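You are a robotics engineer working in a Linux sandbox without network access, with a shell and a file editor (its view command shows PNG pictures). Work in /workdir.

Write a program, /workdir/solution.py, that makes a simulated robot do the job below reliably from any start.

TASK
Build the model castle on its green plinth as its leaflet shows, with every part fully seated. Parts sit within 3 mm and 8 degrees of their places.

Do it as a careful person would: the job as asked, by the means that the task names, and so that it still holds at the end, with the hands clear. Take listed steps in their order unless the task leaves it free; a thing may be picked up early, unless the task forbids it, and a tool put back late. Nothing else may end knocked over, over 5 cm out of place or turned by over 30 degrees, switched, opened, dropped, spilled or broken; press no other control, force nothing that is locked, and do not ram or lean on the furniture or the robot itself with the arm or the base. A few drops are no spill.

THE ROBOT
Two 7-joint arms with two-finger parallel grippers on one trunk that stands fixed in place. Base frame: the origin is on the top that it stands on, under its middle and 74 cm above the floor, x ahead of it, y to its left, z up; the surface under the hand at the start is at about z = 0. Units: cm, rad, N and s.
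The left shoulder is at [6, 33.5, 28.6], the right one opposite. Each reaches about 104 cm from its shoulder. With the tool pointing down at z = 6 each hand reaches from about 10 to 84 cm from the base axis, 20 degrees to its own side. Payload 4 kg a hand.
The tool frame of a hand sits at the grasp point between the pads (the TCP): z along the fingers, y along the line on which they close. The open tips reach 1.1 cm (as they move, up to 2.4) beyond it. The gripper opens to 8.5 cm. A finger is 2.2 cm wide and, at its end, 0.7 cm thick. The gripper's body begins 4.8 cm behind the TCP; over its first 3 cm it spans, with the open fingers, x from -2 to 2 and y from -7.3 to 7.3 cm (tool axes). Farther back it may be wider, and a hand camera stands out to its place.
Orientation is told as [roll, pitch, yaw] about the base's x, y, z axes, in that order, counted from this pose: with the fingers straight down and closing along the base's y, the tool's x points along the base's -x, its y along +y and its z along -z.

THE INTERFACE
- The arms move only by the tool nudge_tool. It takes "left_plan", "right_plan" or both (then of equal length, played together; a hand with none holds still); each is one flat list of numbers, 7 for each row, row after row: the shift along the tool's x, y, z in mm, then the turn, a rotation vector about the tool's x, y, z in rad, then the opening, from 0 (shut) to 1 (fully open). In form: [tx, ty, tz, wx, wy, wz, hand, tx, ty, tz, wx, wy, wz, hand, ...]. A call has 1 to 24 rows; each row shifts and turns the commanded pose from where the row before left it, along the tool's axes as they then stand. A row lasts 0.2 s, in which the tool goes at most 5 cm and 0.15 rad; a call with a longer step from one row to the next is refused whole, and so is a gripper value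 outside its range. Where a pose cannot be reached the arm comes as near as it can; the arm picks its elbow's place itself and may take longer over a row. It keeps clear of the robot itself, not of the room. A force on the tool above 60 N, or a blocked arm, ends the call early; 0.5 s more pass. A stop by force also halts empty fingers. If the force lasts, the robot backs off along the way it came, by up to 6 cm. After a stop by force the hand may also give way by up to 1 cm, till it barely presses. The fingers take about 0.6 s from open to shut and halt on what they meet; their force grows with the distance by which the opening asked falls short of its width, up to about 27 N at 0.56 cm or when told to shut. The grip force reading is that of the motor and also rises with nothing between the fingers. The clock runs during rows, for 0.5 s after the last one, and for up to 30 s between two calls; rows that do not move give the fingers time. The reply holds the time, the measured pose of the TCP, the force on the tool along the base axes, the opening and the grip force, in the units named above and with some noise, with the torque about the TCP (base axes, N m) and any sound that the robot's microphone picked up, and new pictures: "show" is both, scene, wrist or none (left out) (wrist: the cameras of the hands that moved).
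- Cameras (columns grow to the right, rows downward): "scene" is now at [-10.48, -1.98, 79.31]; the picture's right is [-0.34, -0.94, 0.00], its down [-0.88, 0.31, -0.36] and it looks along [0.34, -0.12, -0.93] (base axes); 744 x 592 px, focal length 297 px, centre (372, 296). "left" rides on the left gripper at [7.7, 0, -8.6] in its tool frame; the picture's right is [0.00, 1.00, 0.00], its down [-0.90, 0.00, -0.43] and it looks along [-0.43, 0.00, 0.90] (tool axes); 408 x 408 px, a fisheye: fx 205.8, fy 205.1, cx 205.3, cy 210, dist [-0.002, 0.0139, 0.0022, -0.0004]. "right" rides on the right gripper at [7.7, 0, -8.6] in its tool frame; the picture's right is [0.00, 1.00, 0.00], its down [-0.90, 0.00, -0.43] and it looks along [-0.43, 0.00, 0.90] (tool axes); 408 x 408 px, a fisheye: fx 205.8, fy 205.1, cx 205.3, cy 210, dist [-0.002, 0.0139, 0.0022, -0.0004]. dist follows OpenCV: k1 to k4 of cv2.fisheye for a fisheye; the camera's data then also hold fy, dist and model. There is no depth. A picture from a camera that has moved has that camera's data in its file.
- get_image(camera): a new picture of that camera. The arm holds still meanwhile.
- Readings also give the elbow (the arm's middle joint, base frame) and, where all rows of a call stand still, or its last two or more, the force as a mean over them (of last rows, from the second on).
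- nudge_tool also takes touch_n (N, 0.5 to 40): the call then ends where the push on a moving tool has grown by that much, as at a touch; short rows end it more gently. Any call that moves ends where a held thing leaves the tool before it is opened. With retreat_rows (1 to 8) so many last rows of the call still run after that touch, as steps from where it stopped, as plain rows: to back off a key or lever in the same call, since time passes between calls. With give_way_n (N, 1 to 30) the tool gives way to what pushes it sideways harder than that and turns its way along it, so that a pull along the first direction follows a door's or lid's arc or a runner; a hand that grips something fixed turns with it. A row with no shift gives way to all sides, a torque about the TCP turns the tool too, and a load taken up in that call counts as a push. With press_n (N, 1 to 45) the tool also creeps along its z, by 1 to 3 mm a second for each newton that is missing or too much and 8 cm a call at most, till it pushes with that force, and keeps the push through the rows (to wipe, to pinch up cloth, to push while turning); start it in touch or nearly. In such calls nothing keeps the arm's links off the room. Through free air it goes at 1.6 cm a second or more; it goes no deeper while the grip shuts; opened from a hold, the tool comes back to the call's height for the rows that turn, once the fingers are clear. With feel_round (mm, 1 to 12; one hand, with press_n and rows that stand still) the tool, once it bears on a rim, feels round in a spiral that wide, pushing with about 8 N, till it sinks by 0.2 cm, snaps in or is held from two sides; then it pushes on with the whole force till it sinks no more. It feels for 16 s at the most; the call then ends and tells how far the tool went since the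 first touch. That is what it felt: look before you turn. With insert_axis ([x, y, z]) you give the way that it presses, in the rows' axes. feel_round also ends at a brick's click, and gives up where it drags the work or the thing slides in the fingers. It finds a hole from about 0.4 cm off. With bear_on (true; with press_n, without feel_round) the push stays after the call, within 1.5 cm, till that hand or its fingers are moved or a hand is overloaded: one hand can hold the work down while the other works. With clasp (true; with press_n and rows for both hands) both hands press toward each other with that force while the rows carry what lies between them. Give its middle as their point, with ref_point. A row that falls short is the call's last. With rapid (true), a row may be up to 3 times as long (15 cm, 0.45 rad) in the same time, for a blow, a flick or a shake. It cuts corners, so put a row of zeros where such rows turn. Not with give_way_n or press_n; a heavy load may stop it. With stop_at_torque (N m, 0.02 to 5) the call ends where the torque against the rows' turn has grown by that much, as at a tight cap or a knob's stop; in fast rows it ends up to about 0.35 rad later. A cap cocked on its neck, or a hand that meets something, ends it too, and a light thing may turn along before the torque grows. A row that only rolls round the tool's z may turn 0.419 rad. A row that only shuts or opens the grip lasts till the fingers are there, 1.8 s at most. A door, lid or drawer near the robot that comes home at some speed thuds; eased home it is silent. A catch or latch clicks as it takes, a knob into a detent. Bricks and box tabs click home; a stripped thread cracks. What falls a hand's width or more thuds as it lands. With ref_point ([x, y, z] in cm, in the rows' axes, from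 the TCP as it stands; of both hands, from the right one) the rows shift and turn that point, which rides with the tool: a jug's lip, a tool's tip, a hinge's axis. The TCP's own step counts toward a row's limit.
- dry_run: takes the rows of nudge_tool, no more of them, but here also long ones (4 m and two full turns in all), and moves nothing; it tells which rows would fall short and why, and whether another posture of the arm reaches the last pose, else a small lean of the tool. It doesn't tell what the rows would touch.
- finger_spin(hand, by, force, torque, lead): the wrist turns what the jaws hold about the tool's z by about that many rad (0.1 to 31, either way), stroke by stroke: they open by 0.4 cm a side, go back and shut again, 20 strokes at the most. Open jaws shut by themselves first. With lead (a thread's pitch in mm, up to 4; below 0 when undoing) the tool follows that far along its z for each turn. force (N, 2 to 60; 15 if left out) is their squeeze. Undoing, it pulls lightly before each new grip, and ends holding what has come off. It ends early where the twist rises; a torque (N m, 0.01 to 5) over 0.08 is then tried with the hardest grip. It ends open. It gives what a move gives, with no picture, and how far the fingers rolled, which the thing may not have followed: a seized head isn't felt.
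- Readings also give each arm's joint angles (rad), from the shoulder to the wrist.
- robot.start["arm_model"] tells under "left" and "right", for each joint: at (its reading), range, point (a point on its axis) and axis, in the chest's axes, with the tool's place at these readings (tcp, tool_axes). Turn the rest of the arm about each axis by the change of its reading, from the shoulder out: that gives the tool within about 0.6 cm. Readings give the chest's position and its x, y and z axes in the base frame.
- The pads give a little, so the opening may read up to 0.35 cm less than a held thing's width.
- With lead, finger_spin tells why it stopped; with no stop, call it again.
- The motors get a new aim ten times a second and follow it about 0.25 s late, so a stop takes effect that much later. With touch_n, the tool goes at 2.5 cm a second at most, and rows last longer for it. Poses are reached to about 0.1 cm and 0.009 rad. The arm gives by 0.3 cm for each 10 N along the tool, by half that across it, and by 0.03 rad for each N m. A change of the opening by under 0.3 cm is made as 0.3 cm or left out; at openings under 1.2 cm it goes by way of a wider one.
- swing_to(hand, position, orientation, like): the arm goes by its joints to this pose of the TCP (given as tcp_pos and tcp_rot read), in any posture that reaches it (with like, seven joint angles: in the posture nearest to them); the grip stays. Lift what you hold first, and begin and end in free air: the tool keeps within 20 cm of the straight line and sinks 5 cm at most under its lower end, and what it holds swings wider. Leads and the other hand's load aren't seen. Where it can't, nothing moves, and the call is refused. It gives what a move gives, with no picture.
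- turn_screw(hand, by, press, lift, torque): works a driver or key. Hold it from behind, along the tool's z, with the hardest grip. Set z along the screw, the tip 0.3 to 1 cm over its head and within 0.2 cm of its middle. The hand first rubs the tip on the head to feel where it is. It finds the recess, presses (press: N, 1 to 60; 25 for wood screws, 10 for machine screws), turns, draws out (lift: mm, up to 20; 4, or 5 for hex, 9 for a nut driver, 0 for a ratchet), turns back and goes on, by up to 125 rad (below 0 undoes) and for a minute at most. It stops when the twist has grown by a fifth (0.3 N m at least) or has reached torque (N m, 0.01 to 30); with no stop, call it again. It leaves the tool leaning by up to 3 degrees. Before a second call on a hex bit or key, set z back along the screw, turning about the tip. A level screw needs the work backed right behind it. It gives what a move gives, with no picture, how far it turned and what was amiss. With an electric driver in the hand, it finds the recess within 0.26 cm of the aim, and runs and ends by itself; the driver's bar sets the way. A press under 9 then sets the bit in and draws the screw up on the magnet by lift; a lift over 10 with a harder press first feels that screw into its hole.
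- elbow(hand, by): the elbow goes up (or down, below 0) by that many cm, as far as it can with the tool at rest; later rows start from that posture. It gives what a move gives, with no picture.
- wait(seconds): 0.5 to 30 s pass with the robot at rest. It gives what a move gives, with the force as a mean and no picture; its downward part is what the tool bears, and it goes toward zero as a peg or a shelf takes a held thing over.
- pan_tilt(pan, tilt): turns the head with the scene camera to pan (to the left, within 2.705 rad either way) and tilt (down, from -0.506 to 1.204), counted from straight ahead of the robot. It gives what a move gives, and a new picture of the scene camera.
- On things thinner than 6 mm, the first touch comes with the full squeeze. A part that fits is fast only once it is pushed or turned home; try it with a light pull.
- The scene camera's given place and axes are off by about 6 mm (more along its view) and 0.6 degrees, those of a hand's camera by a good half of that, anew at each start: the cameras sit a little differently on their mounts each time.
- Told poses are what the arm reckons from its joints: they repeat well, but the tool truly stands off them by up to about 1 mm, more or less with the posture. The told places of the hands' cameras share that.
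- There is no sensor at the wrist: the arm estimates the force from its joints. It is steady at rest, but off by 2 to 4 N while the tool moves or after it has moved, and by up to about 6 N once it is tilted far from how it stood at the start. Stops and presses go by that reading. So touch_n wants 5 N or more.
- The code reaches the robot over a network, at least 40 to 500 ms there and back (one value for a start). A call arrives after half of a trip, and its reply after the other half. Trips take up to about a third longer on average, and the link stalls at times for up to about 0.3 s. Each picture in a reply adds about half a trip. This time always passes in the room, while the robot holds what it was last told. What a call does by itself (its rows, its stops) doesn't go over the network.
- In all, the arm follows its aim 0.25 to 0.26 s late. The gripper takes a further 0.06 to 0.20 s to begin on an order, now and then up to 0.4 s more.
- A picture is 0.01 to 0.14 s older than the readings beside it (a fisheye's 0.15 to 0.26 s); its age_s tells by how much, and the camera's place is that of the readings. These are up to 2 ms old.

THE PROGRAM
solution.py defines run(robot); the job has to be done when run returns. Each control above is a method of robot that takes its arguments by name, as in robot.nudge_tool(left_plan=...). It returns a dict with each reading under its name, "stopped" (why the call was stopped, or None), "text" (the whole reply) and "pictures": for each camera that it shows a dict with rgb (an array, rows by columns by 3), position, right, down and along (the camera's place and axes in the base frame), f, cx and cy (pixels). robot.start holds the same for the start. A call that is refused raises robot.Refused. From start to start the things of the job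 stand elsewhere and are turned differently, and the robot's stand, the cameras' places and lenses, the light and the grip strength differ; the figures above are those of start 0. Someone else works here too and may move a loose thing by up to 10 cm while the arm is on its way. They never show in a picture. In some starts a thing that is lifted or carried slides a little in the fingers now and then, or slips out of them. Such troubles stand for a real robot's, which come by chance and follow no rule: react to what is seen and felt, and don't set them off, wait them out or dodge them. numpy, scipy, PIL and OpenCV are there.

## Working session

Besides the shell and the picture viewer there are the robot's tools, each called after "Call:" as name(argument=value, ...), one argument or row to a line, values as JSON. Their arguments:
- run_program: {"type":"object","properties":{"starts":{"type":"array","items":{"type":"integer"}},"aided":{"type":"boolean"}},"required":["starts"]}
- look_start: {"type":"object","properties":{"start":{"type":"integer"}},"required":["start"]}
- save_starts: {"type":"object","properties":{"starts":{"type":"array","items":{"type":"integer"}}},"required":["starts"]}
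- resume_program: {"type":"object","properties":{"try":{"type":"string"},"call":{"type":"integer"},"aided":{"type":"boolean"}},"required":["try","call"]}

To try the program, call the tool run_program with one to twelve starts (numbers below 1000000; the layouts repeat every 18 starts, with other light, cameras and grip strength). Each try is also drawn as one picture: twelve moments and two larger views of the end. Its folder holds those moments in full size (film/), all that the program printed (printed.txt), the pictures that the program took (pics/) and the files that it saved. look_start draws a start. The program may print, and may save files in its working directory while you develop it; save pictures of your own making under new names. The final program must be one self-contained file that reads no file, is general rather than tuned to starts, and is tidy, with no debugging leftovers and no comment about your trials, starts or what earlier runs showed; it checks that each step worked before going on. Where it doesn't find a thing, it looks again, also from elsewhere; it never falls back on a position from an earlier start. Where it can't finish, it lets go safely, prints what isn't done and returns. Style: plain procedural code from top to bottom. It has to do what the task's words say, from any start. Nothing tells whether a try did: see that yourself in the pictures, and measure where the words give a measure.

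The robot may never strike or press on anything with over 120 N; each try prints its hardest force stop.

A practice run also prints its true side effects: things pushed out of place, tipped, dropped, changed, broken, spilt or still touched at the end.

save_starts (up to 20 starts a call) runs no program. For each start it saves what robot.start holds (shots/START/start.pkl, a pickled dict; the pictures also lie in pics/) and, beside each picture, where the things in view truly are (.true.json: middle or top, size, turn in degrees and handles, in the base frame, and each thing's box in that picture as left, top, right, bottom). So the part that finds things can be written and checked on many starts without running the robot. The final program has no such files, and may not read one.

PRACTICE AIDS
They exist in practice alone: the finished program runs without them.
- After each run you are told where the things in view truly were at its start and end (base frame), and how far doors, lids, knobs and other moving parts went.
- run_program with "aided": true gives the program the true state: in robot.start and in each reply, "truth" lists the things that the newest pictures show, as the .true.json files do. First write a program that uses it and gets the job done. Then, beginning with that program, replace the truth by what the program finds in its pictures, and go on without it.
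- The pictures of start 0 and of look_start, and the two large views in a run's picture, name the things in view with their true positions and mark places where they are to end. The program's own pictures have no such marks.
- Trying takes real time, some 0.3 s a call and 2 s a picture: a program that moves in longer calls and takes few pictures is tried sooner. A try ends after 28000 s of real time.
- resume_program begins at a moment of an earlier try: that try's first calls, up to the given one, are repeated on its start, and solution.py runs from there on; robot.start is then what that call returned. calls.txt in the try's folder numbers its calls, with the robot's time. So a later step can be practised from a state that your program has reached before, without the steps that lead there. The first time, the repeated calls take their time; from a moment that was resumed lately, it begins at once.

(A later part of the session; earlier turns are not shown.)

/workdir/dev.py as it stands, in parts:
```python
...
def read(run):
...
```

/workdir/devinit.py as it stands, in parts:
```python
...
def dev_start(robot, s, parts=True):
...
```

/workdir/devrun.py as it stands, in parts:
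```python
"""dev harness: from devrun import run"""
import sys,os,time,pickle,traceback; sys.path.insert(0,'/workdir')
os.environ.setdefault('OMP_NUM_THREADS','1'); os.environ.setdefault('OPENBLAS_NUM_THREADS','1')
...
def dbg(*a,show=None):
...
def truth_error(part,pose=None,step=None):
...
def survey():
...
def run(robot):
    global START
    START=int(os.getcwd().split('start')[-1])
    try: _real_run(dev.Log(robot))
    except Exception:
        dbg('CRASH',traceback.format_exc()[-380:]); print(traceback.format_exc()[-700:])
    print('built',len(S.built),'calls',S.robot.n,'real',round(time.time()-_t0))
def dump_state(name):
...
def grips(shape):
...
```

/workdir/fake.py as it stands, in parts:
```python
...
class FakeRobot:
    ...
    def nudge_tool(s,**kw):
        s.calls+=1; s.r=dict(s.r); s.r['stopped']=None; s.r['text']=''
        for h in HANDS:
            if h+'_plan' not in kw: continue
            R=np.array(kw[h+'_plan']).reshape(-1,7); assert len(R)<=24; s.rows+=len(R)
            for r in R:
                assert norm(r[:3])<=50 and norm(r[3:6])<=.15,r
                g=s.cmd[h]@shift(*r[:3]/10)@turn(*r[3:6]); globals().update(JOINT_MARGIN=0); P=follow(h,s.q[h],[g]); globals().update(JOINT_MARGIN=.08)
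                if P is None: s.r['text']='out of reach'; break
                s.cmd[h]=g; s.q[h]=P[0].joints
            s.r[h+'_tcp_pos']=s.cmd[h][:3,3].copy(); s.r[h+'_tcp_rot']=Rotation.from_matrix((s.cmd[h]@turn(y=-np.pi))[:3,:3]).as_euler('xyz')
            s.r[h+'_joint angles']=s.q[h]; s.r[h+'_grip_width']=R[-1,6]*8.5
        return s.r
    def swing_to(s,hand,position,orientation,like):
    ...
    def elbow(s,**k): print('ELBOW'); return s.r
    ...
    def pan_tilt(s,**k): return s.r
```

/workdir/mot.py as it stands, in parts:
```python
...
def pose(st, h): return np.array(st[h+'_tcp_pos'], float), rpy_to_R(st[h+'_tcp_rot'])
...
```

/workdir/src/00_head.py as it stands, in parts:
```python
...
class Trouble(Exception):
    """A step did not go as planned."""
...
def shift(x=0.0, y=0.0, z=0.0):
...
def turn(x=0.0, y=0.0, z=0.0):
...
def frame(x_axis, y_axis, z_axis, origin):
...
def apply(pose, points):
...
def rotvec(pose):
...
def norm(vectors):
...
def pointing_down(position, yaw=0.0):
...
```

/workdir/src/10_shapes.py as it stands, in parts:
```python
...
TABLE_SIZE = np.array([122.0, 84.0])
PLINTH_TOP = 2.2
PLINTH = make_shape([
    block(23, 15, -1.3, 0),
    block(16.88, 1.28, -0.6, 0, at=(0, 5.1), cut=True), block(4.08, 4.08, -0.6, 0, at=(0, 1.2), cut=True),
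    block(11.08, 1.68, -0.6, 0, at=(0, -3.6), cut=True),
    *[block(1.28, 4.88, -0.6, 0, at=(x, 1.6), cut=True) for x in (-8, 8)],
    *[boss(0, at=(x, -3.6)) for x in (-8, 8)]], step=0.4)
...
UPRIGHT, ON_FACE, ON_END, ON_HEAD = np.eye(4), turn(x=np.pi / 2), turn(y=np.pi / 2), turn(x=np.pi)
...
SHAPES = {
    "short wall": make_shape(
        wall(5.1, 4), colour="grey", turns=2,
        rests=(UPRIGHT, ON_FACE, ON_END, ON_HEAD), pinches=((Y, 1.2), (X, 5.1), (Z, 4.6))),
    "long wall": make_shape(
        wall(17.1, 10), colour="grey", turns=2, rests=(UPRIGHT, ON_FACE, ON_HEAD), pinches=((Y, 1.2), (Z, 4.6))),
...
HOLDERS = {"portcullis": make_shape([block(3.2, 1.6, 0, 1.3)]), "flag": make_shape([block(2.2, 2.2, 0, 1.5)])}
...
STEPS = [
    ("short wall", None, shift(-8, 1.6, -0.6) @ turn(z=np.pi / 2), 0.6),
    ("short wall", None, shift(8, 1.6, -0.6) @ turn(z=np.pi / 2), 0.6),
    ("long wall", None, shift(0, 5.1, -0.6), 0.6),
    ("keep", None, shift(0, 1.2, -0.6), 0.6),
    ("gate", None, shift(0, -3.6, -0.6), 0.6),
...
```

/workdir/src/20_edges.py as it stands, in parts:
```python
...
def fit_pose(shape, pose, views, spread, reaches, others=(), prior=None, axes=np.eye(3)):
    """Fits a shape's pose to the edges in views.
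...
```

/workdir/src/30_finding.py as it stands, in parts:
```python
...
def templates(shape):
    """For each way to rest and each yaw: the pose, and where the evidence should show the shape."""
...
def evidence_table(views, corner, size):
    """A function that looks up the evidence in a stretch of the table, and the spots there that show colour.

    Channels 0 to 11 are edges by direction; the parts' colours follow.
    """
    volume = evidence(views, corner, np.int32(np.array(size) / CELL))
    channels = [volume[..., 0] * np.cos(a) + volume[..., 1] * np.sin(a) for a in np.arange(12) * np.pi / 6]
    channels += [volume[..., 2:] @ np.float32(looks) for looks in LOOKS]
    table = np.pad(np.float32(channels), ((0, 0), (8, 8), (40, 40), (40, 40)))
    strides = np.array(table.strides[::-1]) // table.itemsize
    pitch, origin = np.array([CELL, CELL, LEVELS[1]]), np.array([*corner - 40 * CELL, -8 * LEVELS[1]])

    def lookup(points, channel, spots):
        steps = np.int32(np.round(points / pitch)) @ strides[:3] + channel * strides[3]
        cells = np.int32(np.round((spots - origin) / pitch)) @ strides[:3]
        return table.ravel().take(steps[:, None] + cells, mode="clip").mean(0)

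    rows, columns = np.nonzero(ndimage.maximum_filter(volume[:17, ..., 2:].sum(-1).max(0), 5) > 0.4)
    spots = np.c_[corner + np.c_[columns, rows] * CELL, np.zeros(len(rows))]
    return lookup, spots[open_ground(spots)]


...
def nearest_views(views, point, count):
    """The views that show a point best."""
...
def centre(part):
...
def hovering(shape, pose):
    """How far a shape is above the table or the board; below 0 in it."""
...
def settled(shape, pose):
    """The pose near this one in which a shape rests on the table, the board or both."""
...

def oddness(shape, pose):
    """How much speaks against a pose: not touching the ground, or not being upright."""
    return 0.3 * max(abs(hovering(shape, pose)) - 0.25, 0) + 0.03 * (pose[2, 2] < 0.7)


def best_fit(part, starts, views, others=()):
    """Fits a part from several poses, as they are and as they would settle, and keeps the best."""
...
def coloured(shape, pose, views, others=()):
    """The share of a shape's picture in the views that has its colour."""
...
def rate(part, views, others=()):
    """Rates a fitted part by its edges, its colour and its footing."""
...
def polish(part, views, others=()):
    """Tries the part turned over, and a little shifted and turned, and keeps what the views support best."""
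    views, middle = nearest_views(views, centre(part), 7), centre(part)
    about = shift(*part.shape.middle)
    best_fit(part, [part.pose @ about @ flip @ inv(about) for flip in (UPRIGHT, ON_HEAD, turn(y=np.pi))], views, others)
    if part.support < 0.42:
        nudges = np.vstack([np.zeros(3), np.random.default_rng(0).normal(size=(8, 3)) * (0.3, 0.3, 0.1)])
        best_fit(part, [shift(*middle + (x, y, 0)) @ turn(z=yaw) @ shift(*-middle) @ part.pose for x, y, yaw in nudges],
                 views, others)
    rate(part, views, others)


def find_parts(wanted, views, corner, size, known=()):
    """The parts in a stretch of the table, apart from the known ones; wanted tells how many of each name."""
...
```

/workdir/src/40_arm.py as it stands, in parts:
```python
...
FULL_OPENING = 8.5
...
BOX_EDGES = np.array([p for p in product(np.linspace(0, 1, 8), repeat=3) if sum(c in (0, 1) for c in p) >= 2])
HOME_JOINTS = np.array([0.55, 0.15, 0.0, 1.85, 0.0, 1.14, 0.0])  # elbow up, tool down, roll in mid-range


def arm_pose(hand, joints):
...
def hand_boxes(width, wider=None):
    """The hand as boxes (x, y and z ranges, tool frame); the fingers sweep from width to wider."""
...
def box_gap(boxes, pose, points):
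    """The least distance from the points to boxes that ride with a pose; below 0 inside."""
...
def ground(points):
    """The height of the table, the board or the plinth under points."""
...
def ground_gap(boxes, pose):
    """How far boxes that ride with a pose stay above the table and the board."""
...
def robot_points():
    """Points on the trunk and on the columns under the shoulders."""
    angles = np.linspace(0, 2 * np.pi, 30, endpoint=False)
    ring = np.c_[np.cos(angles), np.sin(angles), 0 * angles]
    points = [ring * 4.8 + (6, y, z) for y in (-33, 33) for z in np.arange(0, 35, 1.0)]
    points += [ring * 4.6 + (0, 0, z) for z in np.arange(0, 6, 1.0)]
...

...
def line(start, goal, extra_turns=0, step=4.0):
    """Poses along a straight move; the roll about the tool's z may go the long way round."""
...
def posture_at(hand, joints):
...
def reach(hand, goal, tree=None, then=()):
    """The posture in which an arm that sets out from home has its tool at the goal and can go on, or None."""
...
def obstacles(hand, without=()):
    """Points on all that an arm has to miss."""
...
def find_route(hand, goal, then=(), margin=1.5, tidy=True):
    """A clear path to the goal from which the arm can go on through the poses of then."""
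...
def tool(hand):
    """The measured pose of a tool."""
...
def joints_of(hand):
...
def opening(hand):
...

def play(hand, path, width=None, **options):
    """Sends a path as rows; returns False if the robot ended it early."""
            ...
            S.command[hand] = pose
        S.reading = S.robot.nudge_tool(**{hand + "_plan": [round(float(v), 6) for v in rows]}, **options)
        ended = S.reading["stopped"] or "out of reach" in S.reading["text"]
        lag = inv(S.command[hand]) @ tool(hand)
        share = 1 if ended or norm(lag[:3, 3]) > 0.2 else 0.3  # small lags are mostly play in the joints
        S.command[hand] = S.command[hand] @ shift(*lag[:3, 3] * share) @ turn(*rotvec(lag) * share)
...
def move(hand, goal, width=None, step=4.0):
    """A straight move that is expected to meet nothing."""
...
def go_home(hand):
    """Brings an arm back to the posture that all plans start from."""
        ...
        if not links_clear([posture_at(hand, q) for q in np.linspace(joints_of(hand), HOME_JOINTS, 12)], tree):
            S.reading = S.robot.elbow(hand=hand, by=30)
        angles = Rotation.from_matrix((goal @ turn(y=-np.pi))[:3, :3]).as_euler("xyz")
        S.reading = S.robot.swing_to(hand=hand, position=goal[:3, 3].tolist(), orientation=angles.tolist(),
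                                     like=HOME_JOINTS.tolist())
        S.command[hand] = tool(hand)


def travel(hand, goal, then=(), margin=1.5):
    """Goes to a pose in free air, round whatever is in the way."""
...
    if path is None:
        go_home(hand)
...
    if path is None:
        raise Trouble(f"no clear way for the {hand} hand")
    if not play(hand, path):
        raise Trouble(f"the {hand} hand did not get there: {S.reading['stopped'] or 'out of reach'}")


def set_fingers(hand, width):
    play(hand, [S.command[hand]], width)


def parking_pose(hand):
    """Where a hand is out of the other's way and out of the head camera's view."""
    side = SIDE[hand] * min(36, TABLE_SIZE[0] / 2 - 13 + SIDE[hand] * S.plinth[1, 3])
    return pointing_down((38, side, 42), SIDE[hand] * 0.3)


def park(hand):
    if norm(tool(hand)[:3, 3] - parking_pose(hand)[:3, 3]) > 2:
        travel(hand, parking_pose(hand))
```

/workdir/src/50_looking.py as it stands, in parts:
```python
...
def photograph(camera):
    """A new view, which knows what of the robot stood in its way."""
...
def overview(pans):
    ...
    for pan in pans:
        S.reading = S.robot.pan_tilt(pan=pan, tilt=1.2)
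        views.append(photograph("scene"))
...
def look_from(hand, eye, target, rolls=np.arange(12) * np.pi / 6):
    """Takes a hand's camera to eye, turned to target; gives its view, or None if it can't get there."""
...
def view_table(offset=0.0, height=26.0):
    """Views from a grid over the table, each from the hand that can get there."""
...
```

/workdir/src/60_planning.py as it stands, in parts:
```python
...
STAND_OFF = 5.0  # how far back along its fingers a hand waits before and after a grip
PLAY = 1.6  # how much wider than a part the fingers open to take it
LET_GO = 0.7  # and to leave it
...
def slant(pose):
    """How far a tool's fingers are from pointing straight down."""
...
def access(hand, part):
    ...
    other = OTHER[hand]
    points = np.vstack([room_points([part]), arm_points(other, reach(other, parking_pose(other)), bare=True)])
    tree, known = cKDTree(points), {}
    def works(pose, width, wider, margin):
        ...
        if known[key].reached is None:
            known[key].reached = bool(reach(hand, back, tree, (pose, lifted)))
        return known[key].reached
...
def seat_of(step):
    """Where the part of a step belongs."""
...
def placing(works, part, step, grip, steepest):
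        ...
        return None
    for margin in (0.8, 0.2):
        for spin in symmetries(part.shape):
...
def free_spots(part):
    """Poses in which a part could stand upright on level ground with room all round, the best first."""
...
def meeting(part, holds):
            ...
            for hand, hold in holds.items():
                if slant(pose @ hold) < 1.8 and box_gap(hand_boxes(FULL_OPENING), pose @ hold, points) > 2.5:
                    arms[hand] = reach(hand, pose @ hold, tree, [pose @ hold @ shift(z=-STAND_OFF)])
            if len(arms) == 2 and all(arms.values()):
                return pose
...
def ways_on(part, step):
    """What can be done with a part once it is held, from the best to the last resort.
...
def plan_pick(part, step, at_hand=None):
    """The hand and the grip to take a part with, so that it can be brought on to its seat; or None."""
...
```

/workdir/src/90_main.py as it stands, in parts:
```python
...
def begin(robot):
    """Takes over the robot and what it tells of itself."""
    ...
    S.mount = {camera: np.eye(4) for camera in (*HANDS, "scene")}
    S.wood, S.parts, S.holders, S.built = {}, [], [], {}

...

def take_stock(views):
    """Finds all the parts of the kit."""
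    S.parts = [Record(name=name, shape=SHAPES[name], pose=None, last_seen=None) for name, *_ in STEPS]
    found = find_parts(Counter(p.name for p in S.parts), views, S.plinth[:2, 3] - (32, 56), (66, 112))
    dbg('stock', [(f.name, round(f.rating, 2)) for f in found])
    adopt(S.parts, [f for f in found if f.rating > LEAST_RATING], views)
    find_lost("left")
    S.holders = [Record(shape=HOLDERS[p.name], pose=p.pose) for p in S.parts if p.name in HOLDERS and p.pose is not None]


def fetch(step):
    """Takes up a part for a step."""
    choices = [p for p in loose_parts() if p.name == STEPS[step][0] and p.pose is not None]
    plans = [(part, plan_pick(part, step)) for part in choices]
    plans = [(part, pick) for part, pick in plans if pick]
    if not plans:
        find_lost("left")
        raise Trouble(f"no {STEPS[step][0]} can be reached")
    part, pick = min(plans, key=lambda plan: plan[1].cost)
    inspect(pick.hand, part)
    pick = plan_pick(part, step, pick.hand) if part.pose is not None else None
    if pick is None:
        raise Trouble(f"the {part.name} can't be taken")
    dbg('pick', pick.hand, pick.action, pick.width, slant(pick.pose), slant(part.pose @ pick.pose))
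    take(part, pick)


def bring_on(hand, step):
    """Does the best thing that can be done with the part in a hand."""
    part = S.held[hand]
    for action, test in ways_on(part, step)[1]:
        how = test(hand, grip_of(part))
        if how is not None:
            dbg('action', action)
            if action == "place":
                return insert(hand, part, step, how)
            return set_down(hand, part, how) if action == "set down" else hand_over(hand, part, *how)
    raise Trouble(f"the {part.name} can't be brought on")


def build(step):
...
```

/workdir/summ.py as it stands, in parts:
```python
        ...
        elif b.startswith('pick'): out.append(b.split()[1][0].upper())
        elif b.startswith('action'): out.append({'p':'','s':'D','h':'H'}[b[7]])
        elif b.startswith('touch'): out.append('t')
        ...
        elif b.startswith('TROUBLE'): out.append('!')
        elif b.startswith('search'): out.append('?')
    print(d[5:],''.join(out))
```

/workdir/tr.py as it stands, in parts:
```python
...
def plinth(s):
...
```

```bash
cd /workdir && python3 - <<'E'
def sub(p,*pairs):
    s=open(p).read()
    for a,b in pairs:
        assert s.count(a)==1,(p,a,s.count(a))
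        s=s.replace(a,b)
    open(p,'w').write(s)
open('ed.py','w').write('''def sub(p,*pairs):
    import glob
    p=glob.glob('/workdir/src/%s*'%p)[0] if p.isdigit() else p
    s=open(p).read()
    for a,b in pairs:
        assert s.count(a)==1,(p,a,s.count(a))
        s=s.replace(a,b)
    open(p,'w').write(s)
def between(p,a,b,new):
    import glob
    p=glob.glob('/workdir/src/%s*'%p)[0]
    s=open(p).read(); i=s.index(a); j=s.index(b,i+1) if b else len(s)
    open(p,'w').write(s[:i]+new+s[j:])
''')
E
python3 - <<'E'
import sys; sys.path.insert(0,'/workdir')
from ed import *
sub('30',("""    channels = [volume[..., 0] * np.cos(a) + volume[..., 1] * np.sin(a) for a in np.arange(12) * np.pi / 6]
    channels += [volume[..., 2:] @ np.float32(looks) for looks in LOOKS]
    table = np.pad(np.float32(channels), ((0, 0), (8, 8), (40, 40), (40, 40)))
""","""    mixes = [(np.cos(a), np.sin(a), *0 * LOOKS[0]) for a in np.arange(12) * np.pi / 6] + [(0, 0, *row) for row in LOOKS]
    table = np.array([np.pad(np.int8(np.rint(volume @ np.float32(mix) * 80)), ((8, 8), (40, 40), (40, 40))) for mix in mixes])
"""),('mode="clip").mean(0)','mode="clip").sum(0, np.int16) / (80 * len(steps))'),
("""    best_fit(part, [part.pose @ about @ flip @ inv(about) for flip in (UPRIGHT, ON_HEAD, turn(y=np.pi))], views, others)
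""","""    starts = [part.pose @ about @ flip @ inv(about) for flip in (UPRIGHT, ON_HEAD, turn(y=np.pi))]
    if part.shape.turns == 1:
        starts = [start @ turn(z=k * np.pi / 4) for start in starts[:2] for k in range(8)]
    best_fit(part, starts, views, others)
"""),
('''def oddness(shape, pose):''','''def distance(shape, pose, other):
    """How far apart two poses of a shape are, at the most."""
    points = shape.skin[::10]
    return norm(apply(pose, points) - apply(other, points)).max()


def oddness(shape, pose):'''))
sub('40',("""# elbow up, tool down, roll in mid-range
""","""# elbow up, tool down, roll in mid-range
PARKED_JOINTS = np.array([0.0, 0.1, 0.0, 0.95, 0.0, 1.6, 0.0])  # high over the other arm's way
"""),
("points = [ring * 4.8 + (6, y, z) for y","points = [ring * (4.8 if z < 20 else 5.9) + (6, y, z) for y"),
("""        S.reading = S.robot.nudge_tool(**{hand + "_plan": [round(float(v), 6) for v in rows]}, **options)
""","""        order("nudge_tool", **{hand + "_plan": [round(float(v), 6) for v in rows]}, **options)
"""),
("share = 1 if ended or norm(lag[:3, 3]) > 0.2 else 0.3  #","share = 1 if ended or options or norm(lag[:3, 3]) > 0.25 else 0.5  #"),
("def play(hand, path, width=None, **options):",'''def order(control, **arguments):
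    """Calls one of the robot's controls and keeps the readings that it gives."""
    try:
        S.reading = getattr(S.robot, control)(**arguments)
    except S.robot.Refused as refusal:
        raise Trouble(f"{control} was refused: {refusal}") from None


def play(hand, path, width=None, **options):'''),
("S.reading = S.robot.elbow(hand=hand, by=30)",'order("elbow", hand=hand, by=30)'),
("""        S.reading = S.robot.swing_to(hand=hand, position=goal[:3, 3].tolist(), orientation=angles.tolist(),
                                     like=HOME_JOINTS.tolist())
""","""        dbg('swing', hand, joints_of(hand))
        order("swing_to", hand=hand, position=goal[:3, 3].tolist(), orientation=angles.tolist(), like=HOME_JOINTS.tolist())
"""))
between('40','def travel(',None,'''def travel(hand, goal, then=(), margin=1.5):
    """Goes to a pose in free air, round whatever is in the way; a pose that it can't get to is noted."""
    path = find_route(hand, goal, then, margin)
    if path is None:
        go_home(hand)
        path = find_route(hand, goal, then, margin, tidy=False)
    if path is None or not play(hand, path):
        if path is None or not S.reading["stopped"]:
            S.dead_ends.append((hand, goal))
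        raise Trouble(f"the {hand} hand did not get there: {path and S.reading['stopped'] or 'no way'}")


def dead_end(hand, pose):
    """Whether a hand has failed at about this pose before."""
    return any(hand == failed and norm(pose[:2, 3] - tried[:2, 3]) < 2.5 and norm(rotvec(inv(tried) @ pose)) < 0.2
               for failed, tried in S.dead_ends)


def set_fingers(hand, width):
    play(hand, [S.command[hand]], width)


def park(hand):
    """Takes a hand out of the other's way."""
    goal = posture_at(hand, PARKED_JOINTS).pose
    if norm(tool(hand)[:3, 3] - goal[:3, 3]) > 2:
        travel(hand, goal)
''')
sub('50',("S.reading = S.robot.pan_tilt(pan=pan, tilt=1.2)",'order("pan_tilt", pan=pan, tilt=1.2)'))
sub('60',("reach(other, parking_pose(other)), bare","posture_at(other, PARKED_JOINTS), bare"),
("known[key].reached = bool(reach(hand, back, tree, (pose, lifted)))","known[key].reached = not (dead_end(hand, back) or dead_end(hand, lifted)) and bool(\n                reach(hand, back, tree, (pose, lifted)))"),
("for margin in (0.8, 0.2):","for margin in (0.8, 0.2, 0.0)[:3 if holder_of(part) else 2]:"),
("""                if slant(pose @ hold) < 1.8 and box_gap(hand_boxes(FULL_OPENING), pose @ hold, points) > 2.5:
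                    arms[hand] = reach(hand, pose @ hold, tree, [pose @ hold @ shift(z=-STAND_OFF)])
""","""                at, back = pose @ hold, pose @ hold @ shift(z=-STAND_OFF)
                if slant(at) < 1.8 and box_gap(hand_boxes(FULL_OPENING), at, points) > 2.5:
                    arms[hand] = not (dead_end(hand, at) or dead_end(hand, back)) and reach(hand, at, tree, [back])
"""))
E
cat > src/70_handling.py <<'E'


# ---------------------------------------------------------------- keeping track of the parts

def loose_parts():
    return [p for p in S.parts if not any(p is q for q in (*S.built.values(), *S.held.values()))]


def holder_of(part):
    return next((hand for hand in HANDS if S.held[hand] is part), None)


def lose(part, where):
    part.pose, part.last_seen, part.views = None, where, []


def things_near(point, without):
    """The shapes and poses of what may hide something at a point."""
    return [(p.shape, p.pose) for p in S.parts + S.holders
            if p is not without and p.pose is not None and norm(centre(p) - point) < 14]


def views_round(hand, point, count=3, turn_by=0.0, out=11.0, height=23.0):
    """Close views of a point from several sides."""
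    park(OTHER[hand])
    views, toward = [], np.arctan2(*(tool(hand)[:2, 3] - point[:2])[::-1]) + turn_by
    for k in range(count):
        for aside, far, up in ((0, out, 0), (0.6, out, 0), (-0.6, out, 0), (0, 4, 2), (0, out, 7)):
            angle = toward + 2 * np.pi * k / count + aside
            eye = np.r_[point[:2] + far * np.array([np.cos(angle), np.sin(angle)]), height + up]
            view = look_from(hand, eye, point)
            if view:
                views.append(view)
                break
    return views


def recheck(views, point):
    """Fits the loose parts round a point anew; one that the views don't confirm counts as lost."""
    for part in loose_parts():
        if part.pose is not None and norm(centre(part) - point) < 15:
            seen, others = nearest_views(views, centre(part), 7), things_near(centre(part), part)
            if len(seen) >= 2:
                again = Record(**vars(part))
                best_fit(again, [part.pose], seen, others)
                rate(again, seen, others)
                dbg('recheck', part.name, part.rating, again.rating, again.support, centre(again) - centre(part), truth_error(part))
                if again.rating < 0.72 * min(part.rating, 0.7):
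                    lose(part, centre(part))
                elif norm(centre(again) - centre(part)) > 0.3:
                    part.pose, part.views = again.pose, []


def adopt(lost, found, views):
    """Gives lost parts the poses of those that were found."""
    for find in found:
        if find.rating > LEAST_RATING:
            part = next(p for p in lost if p.pose is None and p.name == find.name)
            part.pose, part.rating, part.support = find.pose, find.rating, find.support
            part.views = nearest_views(views, centre(part), 4)


def find_lost():
    """Looks for the parts whose place is unknown: where they were last seen, then all over the table."""
    for attempt in range(4):
        lost = [p for p in loose_parts() if p.pose is None]
        if not lost:
            return
        if attempt < 2 and lost[0].last_seen is not None:
            spot = lost[0].last_seen * (1, 1, 0)
            hand = HANDS[(spot[1] < 0) ^ attempt]
            views = views_round(hand, spot, 5, attempt, height=26)
            corner, size = spot[:2] - 20, (40, 40)
        else:
            views = view_table(offset=(7, -3)[attempt % 2])
            corner, size = S.plinth[:2, 3] - TABLE_SIZE[::-1] / 2, TABLE_SIZE[::-1]
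        known = [p for p in S.parts if p.pose is not None]
        found = find_parts(Counter(p.name for p in lost), views, corner, size, known) if views else []
        dbg('search', attempt, [(f.name, f.rating, centre(f), truth_error(f)) for f in found])
        adopt(lost, found, views)


def inspect(hand, part):
    """Looks closely at a part and at what stands round it."""
    middle = centre(part)
    views = views_round(hand, middle)
    recheck(views, middle)
    if part.pose is not None:
        part.views = views + part.views[:4]
        polish(part, part.views, things_near(middle, part))
        at_rest = settled(part.shape, part.pose)
        if distance(part.shape, part.pose, at_rest) < 0.25:
            part.pose = at_rest
        dbg('inspected', part.name, len(views), part.rating, part.support, centre(part) - middle, truth_error(part))


# ---------------------------------------------------------------- taking and leaving

def check_grip(hand):
    """Makes sure that a hand still holds its part."""
    part = S.held[hand]
    if opening(hand) < 0.2:
        S.held[hand] = None
        lose(part, tool(hand)[:3, 3])
        raise Trouble(f"the {part.name} has slipped out of the {hand} hand")


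def hold(hand, part, in_hand):
    """Notes that a hand holds a part, and where that sits in the tool's frame."""
    S.held[hand], part.width, part.views = part, opening(hand), []
    part.in_hand = part.as_taken = in_hand


def measure_hold(hand, view):
    """Finds how a part sits between the pads, which leave it free to slide and to turn about their axis.

    One view tells little about depth, so that is taken from the grip unless the part has clearly slid.
    """
    check_grip(hand)
    part, at = S.held[hand], tool(hand)

    def fit(in_hand, spread, reaches):
        return fit_pose(part.shape, at @ in_hand, [view], spread, reaches, axes=at[:3, :3])

    slides = [shift(x=x, z=z) @ turn(y=angle) for x, z, angle in SLIDES]
    free = max((fit(slide @ part.as_taken, (0.3, 0.04, 0.3, 0.006, 0.1, 0.008), (7, 5, 4, 3, 2, 2)) for slide in slides),
               key=lambda found: found.support)
    tight = (0.1, 0.04, 0.015, 0.004, 0.015, 0.005), (4, 3, 2, 2)
    best = fit(part.as_taken, *tight)
    dbg('hold', part.name, best.support, free.support, distance(part.shape, free.pose, best.pose), (inv(at) @ best.pose)[:3, 3] - part.as_taken[:3, 3], rotvec(inv(at) @ best.pose @ inv(part.as_taken))[1], truth_error(part, best.pose), show=(view, [(part.shape, best.pose), (part.shape, free.pose)]))
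    if free.support > 1.12 * best.support and distance(part.shape, free.pose, at @ part.as_taken) > 0.3:
        part.as_taken, best = inv(at) @ free.pose, free
        dbg('SLID', truth_error(part, best.pose))
    part.in_hand, part.pose, part.width = inv(at) @ best.pose, best.pose, opening(hand)


def feel_toward(hand, goal, step=0.2):
    """Moves slowly till the tool meets something; tells how far it stayed short of the goal."""
    play(hand, line(S.command[hand], goal, step=step), touch_n=6)
    return norm(tool(hand)[:3, 3] - goal[:3, 3])


def close_on(hand, part, grip):
    """Goes from the stand-off to a grip on a part and shuts the fingers; tells where the part then sits."""
    start, goal = S.command[hand], part.pose @ grip.pose
    move(hand, goal @ shift(z=-STAND_OFF * 0.8))
    short = feel_toward(hand, goal, step=0.45)
    if short < 0.35:
        set_fingers(hand, 0)
    dbg('closed', short, bool(S.reading['stopped']), opening(hand), grip.width, S.reading[hand + '_force'])
    if short >= 0.35 or abs(opening(hand) - grip.width + 0.05) > min(0.4, grip.width * 0.6):
        set_fingers(hand, max(grip.width + LET_GO, opening(hand) + 0.4))
        move(hand, start, step=1.5)
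        raise Trouble(f"the {hand} hand did not get hold of the {part.name}")
    off = inv(tool(hand)) @ goal
    return shift(x=off[0, 3], z=off[2, 3]) @ turn(y=rotvec(off)[1]) @ inv(grip.pose)


def take(part, pick):
    """Picks a part up."""
    hand, goal = pick.hand, part.pose @ pick.pose
    park(OTHER[hand])
    set_fingers(hand, pick.width + pick.play)
    travel(hand, goal @ shift(z=-STAND_OFF), [goal, shift(z=STAND_OFF) @ goal], margin=min(pick.margin, 1.0))
    view, others = photograph(hand), things_near(centre(part), part)
    now = fit_pose(part.shape, part.pose, [view], (0.15, 0.15, 0.01, 0.005, 0.005, 0.03), (6, 4, 3, 2), others)
    colour = coloured(part.shape, now.pose, [view], others)
    dbg('before grip', now.support, colour, apply(now.pose, part.shape.middle) - centre(part), truth_error(part, now.pose), show=(view, [(part.shape, now.pose)]))
    if now.support + 0.3 * colour < 0.6 * min(part.rating, 0.7) or distance(part.shape, now.pose, part.pose) > 0.5:
        part.views = []
        raise Trouble(f"the {part.name} is not where it was seen")
    part.pose = now.pose
    try:
        hold(hand, part, close_on(hand, part, pick))
    except Trouble:
        part.views = []
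        S.dead_ends.append((hand, goal @ shift(z=-STAND_OFF)))
        raise
    move(hand, shift(z=STAND_OFF) @ S.command[hand], step=1.0)
    measure_hold(hand, photograph(hand))


def let_go(hand, wider):
    """Opens the fingers and draws them back."""
    set_fingers(hand, opening(hand) + wider)
    S.held[hand] = None
    move(hand, S.command[hand] @ shift(z=-STAND_OFF), step=1.5)


def carry_over(hand, part, pose, height):
    """Brings a held part to some height over a pose."""
    park(OTHER[hand])
    goal = pose @ inv(part.in_hand)
    travel(hand, shift(z=height) @ goal, [goal, goal @ shift(z=-STAND_OFF)], margin=1.0)


def set_down(hand, part, pose):
    """Sets a held part on the table."""
    carry_over(hand, part, pose, STAND_OFF)
    measure_hold(hand, photograph(hand))
    move(hand, shift(z=1) @ pose @ inv(part.in_hand), step=2)
    feel_toward(hand, shift(z=-0.4) @ pose @ inv(part.in_hand))
    check_grip(hand)
    part.pose = settled(part.shape, tool(hand) @ part.in_hand)
    let_go(hand, PLAY)


def lay_aside(hand):
    """Puts a held part down on a free spot just as it hangs, with the tool pointing down."""
    part = S.held[hand]
    for spot in free_spots(part):
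        at = pointing_down(spot[:3, 3], np.arctan2(spot[1, 0], spot[0, 0]))
        lowest = min(hovering(part.shape, at @ part.in_hand), ground_gap(hand_boxes(part.width), at) - 0.3)
        at = shift(z=-lowest) @ at
        if find_route(hand, shift(z=STAND_OFF) @ at, [at], margin=1.0, tidy=False):
            return set_down(hand, part, at @ part.in_hand)
    go_home(hand)
    raise Trouble(f"there is no room for the {part.name}")


def hand_over(giver, part, grip, pose):
    """Passes a held part to the other hand."""
    taker = OTHER[giver]
    park(taker)
    goal = pose @ inv(part.in_hand)
    travel(giver, goal, [goal @ shift(z=-STAND_OFF)])
    measure_hold(giver, photograph(giver))
    goal = part.pose @ grip.pose
    set_fingers(taker, grip.width + PLAY)
    travel(taker, goal @ shift(z=-STAND_OFF), [goal], margin=0.4)
    check_grip(giver)
    views = [photograph(hand) for hand in HANDS]
    now = fit_pose(part.shape, part.pose, views, (0.15, 0.15, 0.15, 0.02, 0.02, 0.02), (6, 4, 3, 2))
    dbg('offered', now.support, apply(now.pose, part.shape.middle) - centre(part), truth_error(part, now.pose), show=(views[HANDS.index(taker)], [(part.shape, now.pose)]))
    part.pose = now.pose
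    hold(taker, part, close_on(taker, part, grip))
    let_go(giver, LET_GO)
    park(giver)
    measure_hold(taker, photograph(taker))


def recover():
    """After a mishap: notes what a hand has lost, and backs the hands away from whatever they are near."""
    for hand in HANDS:
        S.command[hand] = tool(hand)
        if S.held[hand] and opening(hand) < 0.2:
            lose(S.held[hand], tool(hand)[:3, 3])
            S.held[hand] = None
    for hand in sorted(HANDS, key=lambda hand: S.held[hand] is not None):
        at = tool(hand)
        if box_gap(hand_boxes(opening(hand)), at, obstacles(hand)) < 2.5 or at[2, 3] < 14:
            feel_toward(hand, shift(z=STAND_OFF) @ at if S.held[hand] else at @ shift(z=-STAND_OFF), step=0.5)


# ---------------------------------------------------------------- seating a part

SEATED = 0.25  # how far over its seat a part may seem to be when it is down
SEARCH = [np.zeros(3)] * 2 + [radius * np.array([np.cos(k * 2.4), np.sin(k * 2.4), 0])
                              for k, radius in enumerate(np.linspace(0.05, 0.15, 12))]


def sight_plinth(views):
    """Fits the plinth anew; the board that bears it is loose, and the castle goes with it."""
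    fit = fit_pose(PLINTH, S.plinth, views, (0.2, 0.2, 0.015, 0.0005, 0.0005, 0.006), (6, 4, 3, 2),
                   things_near(S.plinth[:3, 3], None))
    drift = fit.pose @ inv(S.plinth)
    dbg('plinth', fit.support, fit.pose[:3, 3] - S.plinth[:3, 3], 1000 * rotvec(drift)[2])
    S.plinth = fit.pose
    for part in S.built.values():
        part.pose = drift @ part.pose


def sight_seat(hand, step):
    """Finds the held part and its seat in one view, so that the camera's errors are the same for both."""
    view, below = photograph(hand), STEPS[step][1]
    measure_hold(hand, view)
    sight_plinth([view])
    if below is not None:
        base = S.built[below]
        fit = fit_pose(base.shape, base.pose, [view], (0.05, 0.05, 0.015, 0.002, 0.002, 0.004), (3, 2, 2),
                       things_near(centre(base), base), prior=seat_of(below) @ base.spin)
        dbg('base', fit.support, apply(fit.pose, base.shape.middle) - apply(seat_of(below) @ base.spin, base.shape.middle))
        base.pose = fit.pose @ inv(base.spin)


def insert(hand, part, step, spin):
    """Lowers a held part into its seat, aiming by the hand's camera and by touch."""
    _, below, _, depth = STEPS[step]

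    def aim(height, aside=0):
        return shift(*UP * height + aside) @ seat_of(step) @ spin @ inv(part.in_hand)

    def press(**options):
        play(hand, [S.command[hand]] * 3, press_n=12, insert_axis=(-tool(hand)[2, :3]).tolist(), **options)

    def over_seat():
        check_grip(hand)
        return apply(inv(seat_of(step)), (tool(hand) @ part.in_hand)[:3, 3])[2]

    skyline = max([PLINTH_TOP + 1] + [apply(p.pose, p.shape.skin)[:, 2].max() for p in S.built.values()])
    carry_over(hand, part, seat_of(step) @ spin, skyline + 2.5 - seat_of(step)[2, 3])
    sight_seat(hand, step)
    move(hand, aim(depth + 0.7), step=1.5)
    height = depth
    for attempt, aside in enumerate(SEARCH):
        sight_seat(hand, step)
        move(hand, aim(height + 0.35, aside))
        feel_toward(hand, aim(-0.3, aside), step=0.15)
        dbg('touch', attempt, apply(inv(seat_of(step)), (tool(hand) @ part.in_hand)[:3, 3]), S.reading[hand + '_force'], bool(S.reading['stopped']), truth_error(part, None, step))
        if over_seat() > SEATED - 0.1:
            press()
            dbg('pressed', over_seat(), S.reading[hand + '_force'], truth_error(part, None, step))
        if over_seat() > depth - 0.15 and below is None and attempt % 3 == 2:
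            press(feel_round=2)
            dbg('felt', over_seat(), bool(S.reading['stopped']), truth_error(part, None, step))
        height = over_seat()
        if height < SEATED:
            break
        if abs(height - depth) < 0.2:  # it stands on the rim, which tells how far it sticks out of the fingers
            part.as_taken, height = inv(tool(hand)) @ shift(z=depth - height) @ tool(hand) @ part.as_taken, depth
        move(hand, shift(z=0.6) @ S.command[hand], step=0.5)
    else:
        part.regrip = True
        raise Trouble(f"the {part.name} does not go in")
    part.pose, part.spin, S.built[step] = seat_of(step), spin, part
    let_go(hand, LET_GO)
    if in_doubt(step, [photograph(hand)]):
        check_castle(hand, [step])


def in_doubt(step, views):
    """Whether views speak against the part of a step being in its seat."""
    part, seat = S.built[step], seat_of(step)
    others = things_near(centre(part), part)
    seated = fit_pose(part.shape, seat, views, (0.05, 0.05, 0.02, 0.004, 0.004, 0.01), (3, 2, 2), others)
    starts = [seat, shift(z=0.6) @ seat] + [seat @ shift(z=0.3) @ turn(*lean) for lean in np.vstack([np.eye(3), -np.eye(3)]) * 0.12]
    spread = (0.08, 0.08, 0.3, 0.05, 0.05, 0.05) if len(views) == 1 else (0.3, 0.3, 0.3, 0.1, 0.1, 0.1)
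    free = max((fit_pose(part.shape, start, views, spread, (5, 4, 3, 2), others) for start in starts), key=lambda fit: fit.support)
    off = norm(apply(free.pose, part.shape.middle) - apply(seat, part.shape.middle))
    dbg('seat', step, len(views), seated.support, free.support, off, distance(part.shape, free.pose, seat), coloured(part.shape, seat, views, others), truth_error(part, None, step), show=(views[0], [(part.shape, seated.pose), (part.shape, free.pose)]))
    return seated.support < 0.2 or off > 0.25 and free.support > 1.15 * seated.support


def check_castle(hand, steps):
    """Looks at the castle from all round; parts that are not in their seats count as loose again."""
    views = views_round(hand, S.plinth[:3, 3] + 3 * UP, 4, out=14, height=27)
    sight_plinth(views)
    for step in steps:
        if step in S.built and (in_doubt(step, views) or STEPS[step][1] not in (None, *S.built)):
            dbg('UNSEATED', step)
E
python3 - <<'E'
import sys; sys.path.insert(0,'/workdir')
from ed import *
sub('70',("prior=seat_of(below) @ base.spin)","prior=seat_of(below))"),("apply(seat_of(below) @ base.spin, base","apply(seat_of(below), base"),("base.pose = fit.pose @ inv(base.spin)","base.pose = fit.pose"),
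("part.pose, part.spin, S.built[step] = seat_of(step), spin, part","part.pose, S.built[step] = seat_of(step), part"),
("def check_grip(hand):","""# How a part may have slid between the pads: along the tool's x and z, and turned about its y.
SLIDES = [(0, 0, 0), (0, 0.5, 0), (0, 1.0, 0), (0, -0.4, 0), (0.5, 0.2, 0), (-0.5, 0.2, 0), (0, 0.2, 0.2), (0, 0.2, -0.2)]


def check_grip(hand):"""))
between('90','def take_stock(',None,'''def take_stock(views):
    """Finds all the parts of the kit."""
    S.parts = [Record(name=name, shape=SHAPES[name], pose=None, last_seen=None, regrip=False) for name, *_ in STEPS]
    found = find_parts(Counter(p.name for p in S.parts), views, S.plinth[:2, 3] - (32, 56), (66, 112))
    adopt(S.parts, found, views)
    dbg('stock', [round(f.rating, 2) for f in found])
    find_lost()
    S.holders = [Record(shape=HOLDERS[p.name], pose=p.pose) for p in S.parts if p.name in HOLDERS and p.pose is not None]


def fetch(step):
    """Takes up a part for a step."""
    find_lost()
    choices = [p for p in loose_parts() if p.name == STEPS[step][0] and p.pose is not None]
    plans = [(part, plan_pick(part, step)) for part in choices]
    plans = [(part, pick) for part, pick in plans if pick]
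    if not plans:
        S.dead_ends = []
        for part in choices:
            inspect(HANDS[int(centre(part)[1] < 0)], part)
        raise Trouble(f"no {STEPS[step][0]} can be reached")
    part, pick = min(plans, key=lambda plan: plan[1].cost)
    inspect(pick.hand, part)
    find_lost()
    pick = plan_pick(part, step, pick.hand) if part.pose is not None else None
    if pick is None:
        raise Trouble(f"the {part.name} can't be taken")
    dbg('pick', pick.hand, pick.action, pick.width, pick.cost, pick.margin, slant(pick.pose), slant(part.pose @ pick.pose))
    part.regrip = False
    take(part, pick)


def bring_on(hand, step):
    """Does the best thing that can be done with the part in a hand."""
    part = S.held[hand]
    for action, test in ways_on(part, step)[1]:
        how = None if action == "place" and part.regrip else test(hand, Record(pose=inv(part.in_hand), width=part.width))
        if how is not None:
            dbg('action', action)
            part.regrip = False
            if action == "place":
                return insert(hand, part, step, how)
            return set_down(hand, part, how) if action == "set down" else hand_over(hand, part, *how)
    dbg('action', 'aside')
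    return lay_aside(hand)


def build(step):
    """Carries out one step of the leaflet, trying again where something goes wrong."""
    S.dead_ends, upset = [], False
    for _ in range(16):
        try:
            if upset:
                upset = False
                recover()
            hand = next((hand for hand in HANDS if S.held[hand]), None)
            if hand:
                bring_on(hand, step)
            elif step not in S.built:
                fetch(step)
            if step in S.built:
                return
        except Trouble as trouble:
            print(f"{STEPS[step][0]}: {trouble}")
            upset = True
    raise Trouble(f"the {STEPS[step][0]} could not be seated")


def run(robot):
    for shape in SHAPES.values():
        shape.templates, shape.grips = list(templates(shape)), grips(shape)
    begin(robot)
    take_stock(survey())
    for step in range(len(STEPS)):
        dbg('STEP', step, STEPS[step][0])
        build(step)
    check_castle("left", range(len(STEPS)))
    for hand in HANDS:
        park(hand)
''')
sub('90',("S.wood, S.parts, S.holders, S.built = {}, [], [], {}","S.wood, S.parts, S.holders, S.built, S.dead_ends = {}, [], [], {}, []"))
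sub('/workdir/summ.py',("'h':'H'}","'h':'H','a':'A'}"),("        elif b.startswith('search')","        elif b.startswith('SLID'): out.append('~')\n        elif b.startswith('UNSEAT'): out.append('U'+b.split()[1])\n        elif b.startswith('swing'): out.append('@')\n        elif b.startswith('search')"))
sub('/workdir/devrun.py',("print(traceback.format_exc()[-700:])","print(traceback.format_exc()[-250:]); dump_state('crash.pkl')"))
E
export OMP_NUM_THREADS=1 OPENBLAS_NUM_THREADS=1; (/usr/bin/time -f %MkB python3 findtest.py 0 2 || python3 findtest.py 0 2) 2>&1 | tail -3 &  python3 - <<'E'
from devrun import *
import devrun as D
exec(open('fake.py').read().replace('globals().update','D.__dict__.update'))
for s in (0,4,6,9,13):
    r=FakeRobot(s); D.dev_start(r,s); D.dbg=lambda *a,**k:None
    for h in HANDS: park(h)
    print(s,[tool(h)[:3,3].round() for h in HANDS],joints_of('left').round(2),joints_of('right').round(2),r.rows,getattr(r,'swings',0))
E
wait
```

```text
0 [array([52., 33., 59.]), array([ 52., -33.,  59.])] [-0.16  0.11 -0.2   0.95  0.03  1.6  -0.02] [-0.52  0.14 -0.67  0.93  0.15  1.6  -0.09] 48 0
4 [array([52., 33., 59.]), array([ 52., -33.,  59.])] [ 0.59  0.1   0.73  0.97 -0.12  1.6   0.08] [ 0.46  0.09  0.56  0.97 -0.09  1.6   0.06] 48 0
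6 [array([52., 33., 59.]), array([ 52., -33.,  59.])] [-0.64  0.16 -0.86  0.93  0.21  1.61 -0.12] [ 0.34  0.09  0.41  0.96 -0.07  1.6   0.04] 48 0
9 [array([52., 33., 59.]), array([ 52., -33.,  59.])] [ 0.25  0.09  0.31  0.96 -0.05  1.6   0.03] [ 0.44  0.09  0.54  0.97 -0.09  1.6   0.06] 55 1
13 [array([52., 33., 59.]), array([ 52., -33.,  59.])] [ 0.6   0.1   0.73  0.97 -0.12  1.6   0.08] [-0.17  0.11 -0.21  0.95  0.04  1.6  -0.02] 48 0
bash: line 657: /usr/bin/time: No such file or directory
0 34 15 flag d0.4 r0.61 s0.25
2 34 15 roof d0.4 r0.89 s0.60; battlement d0.6 r0.51 s0.33; flag d2.7 r0.41 s0.30
```

```bash
cd /workdir && python3 - <<'E'
from ed import *
sub('90',("""    S.holders = [Record(shape=HOLDERS[p.name], pose=p.pose) for p in S.parts if p.name in HOLDERS and p.pose is not None]
""",""),
("last_seen=None, regrip=False) for name, *_ in STEPS]\n","last_seen=None, regrip=False) for name, *_ in STEPS]\n    S.holders = [Record(shape=HOLDERS[p.name], pose=None, part=p) for p in S.parts if p.name in HOLDERS]\n"))
sub('70',("""            part.views = nearest_views(views, centre(part), 4)
""","""            part.views = nearest_views(views, centre(part), 4)
            note_holder(part)
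"""),("""            part.pose = at_rest
""","""            part.pose = at_rest
        note_holder(part)
"""),("def things_near(",'''def note_holder(part):
    """Where a part that can't stand alone is seen standing, there is its holder."""
    for holder in S.holders:
        if holder.part is part and abs(part.pose[2, 2]) > 0.9:
            foot = apply(part.pose, UP * part.shape.middle[2]) * (1, 1, 0)
            holder.pose = shift(*foot + UP * ground(foot)) @ turn(z=np.arctan2(part.pose[1, 0], part.pose[0, 0]))


def things_near('''))
E
(sleep 45; for i in 1 2 3 4 5 6 7 8; do free -m | sed -n 2p; sleep 15; done; top -b -n 2 -d 20 | grep python3 | tail -12) > /tmp/top.txt 2>&1 &
```

```text
(no output)
```

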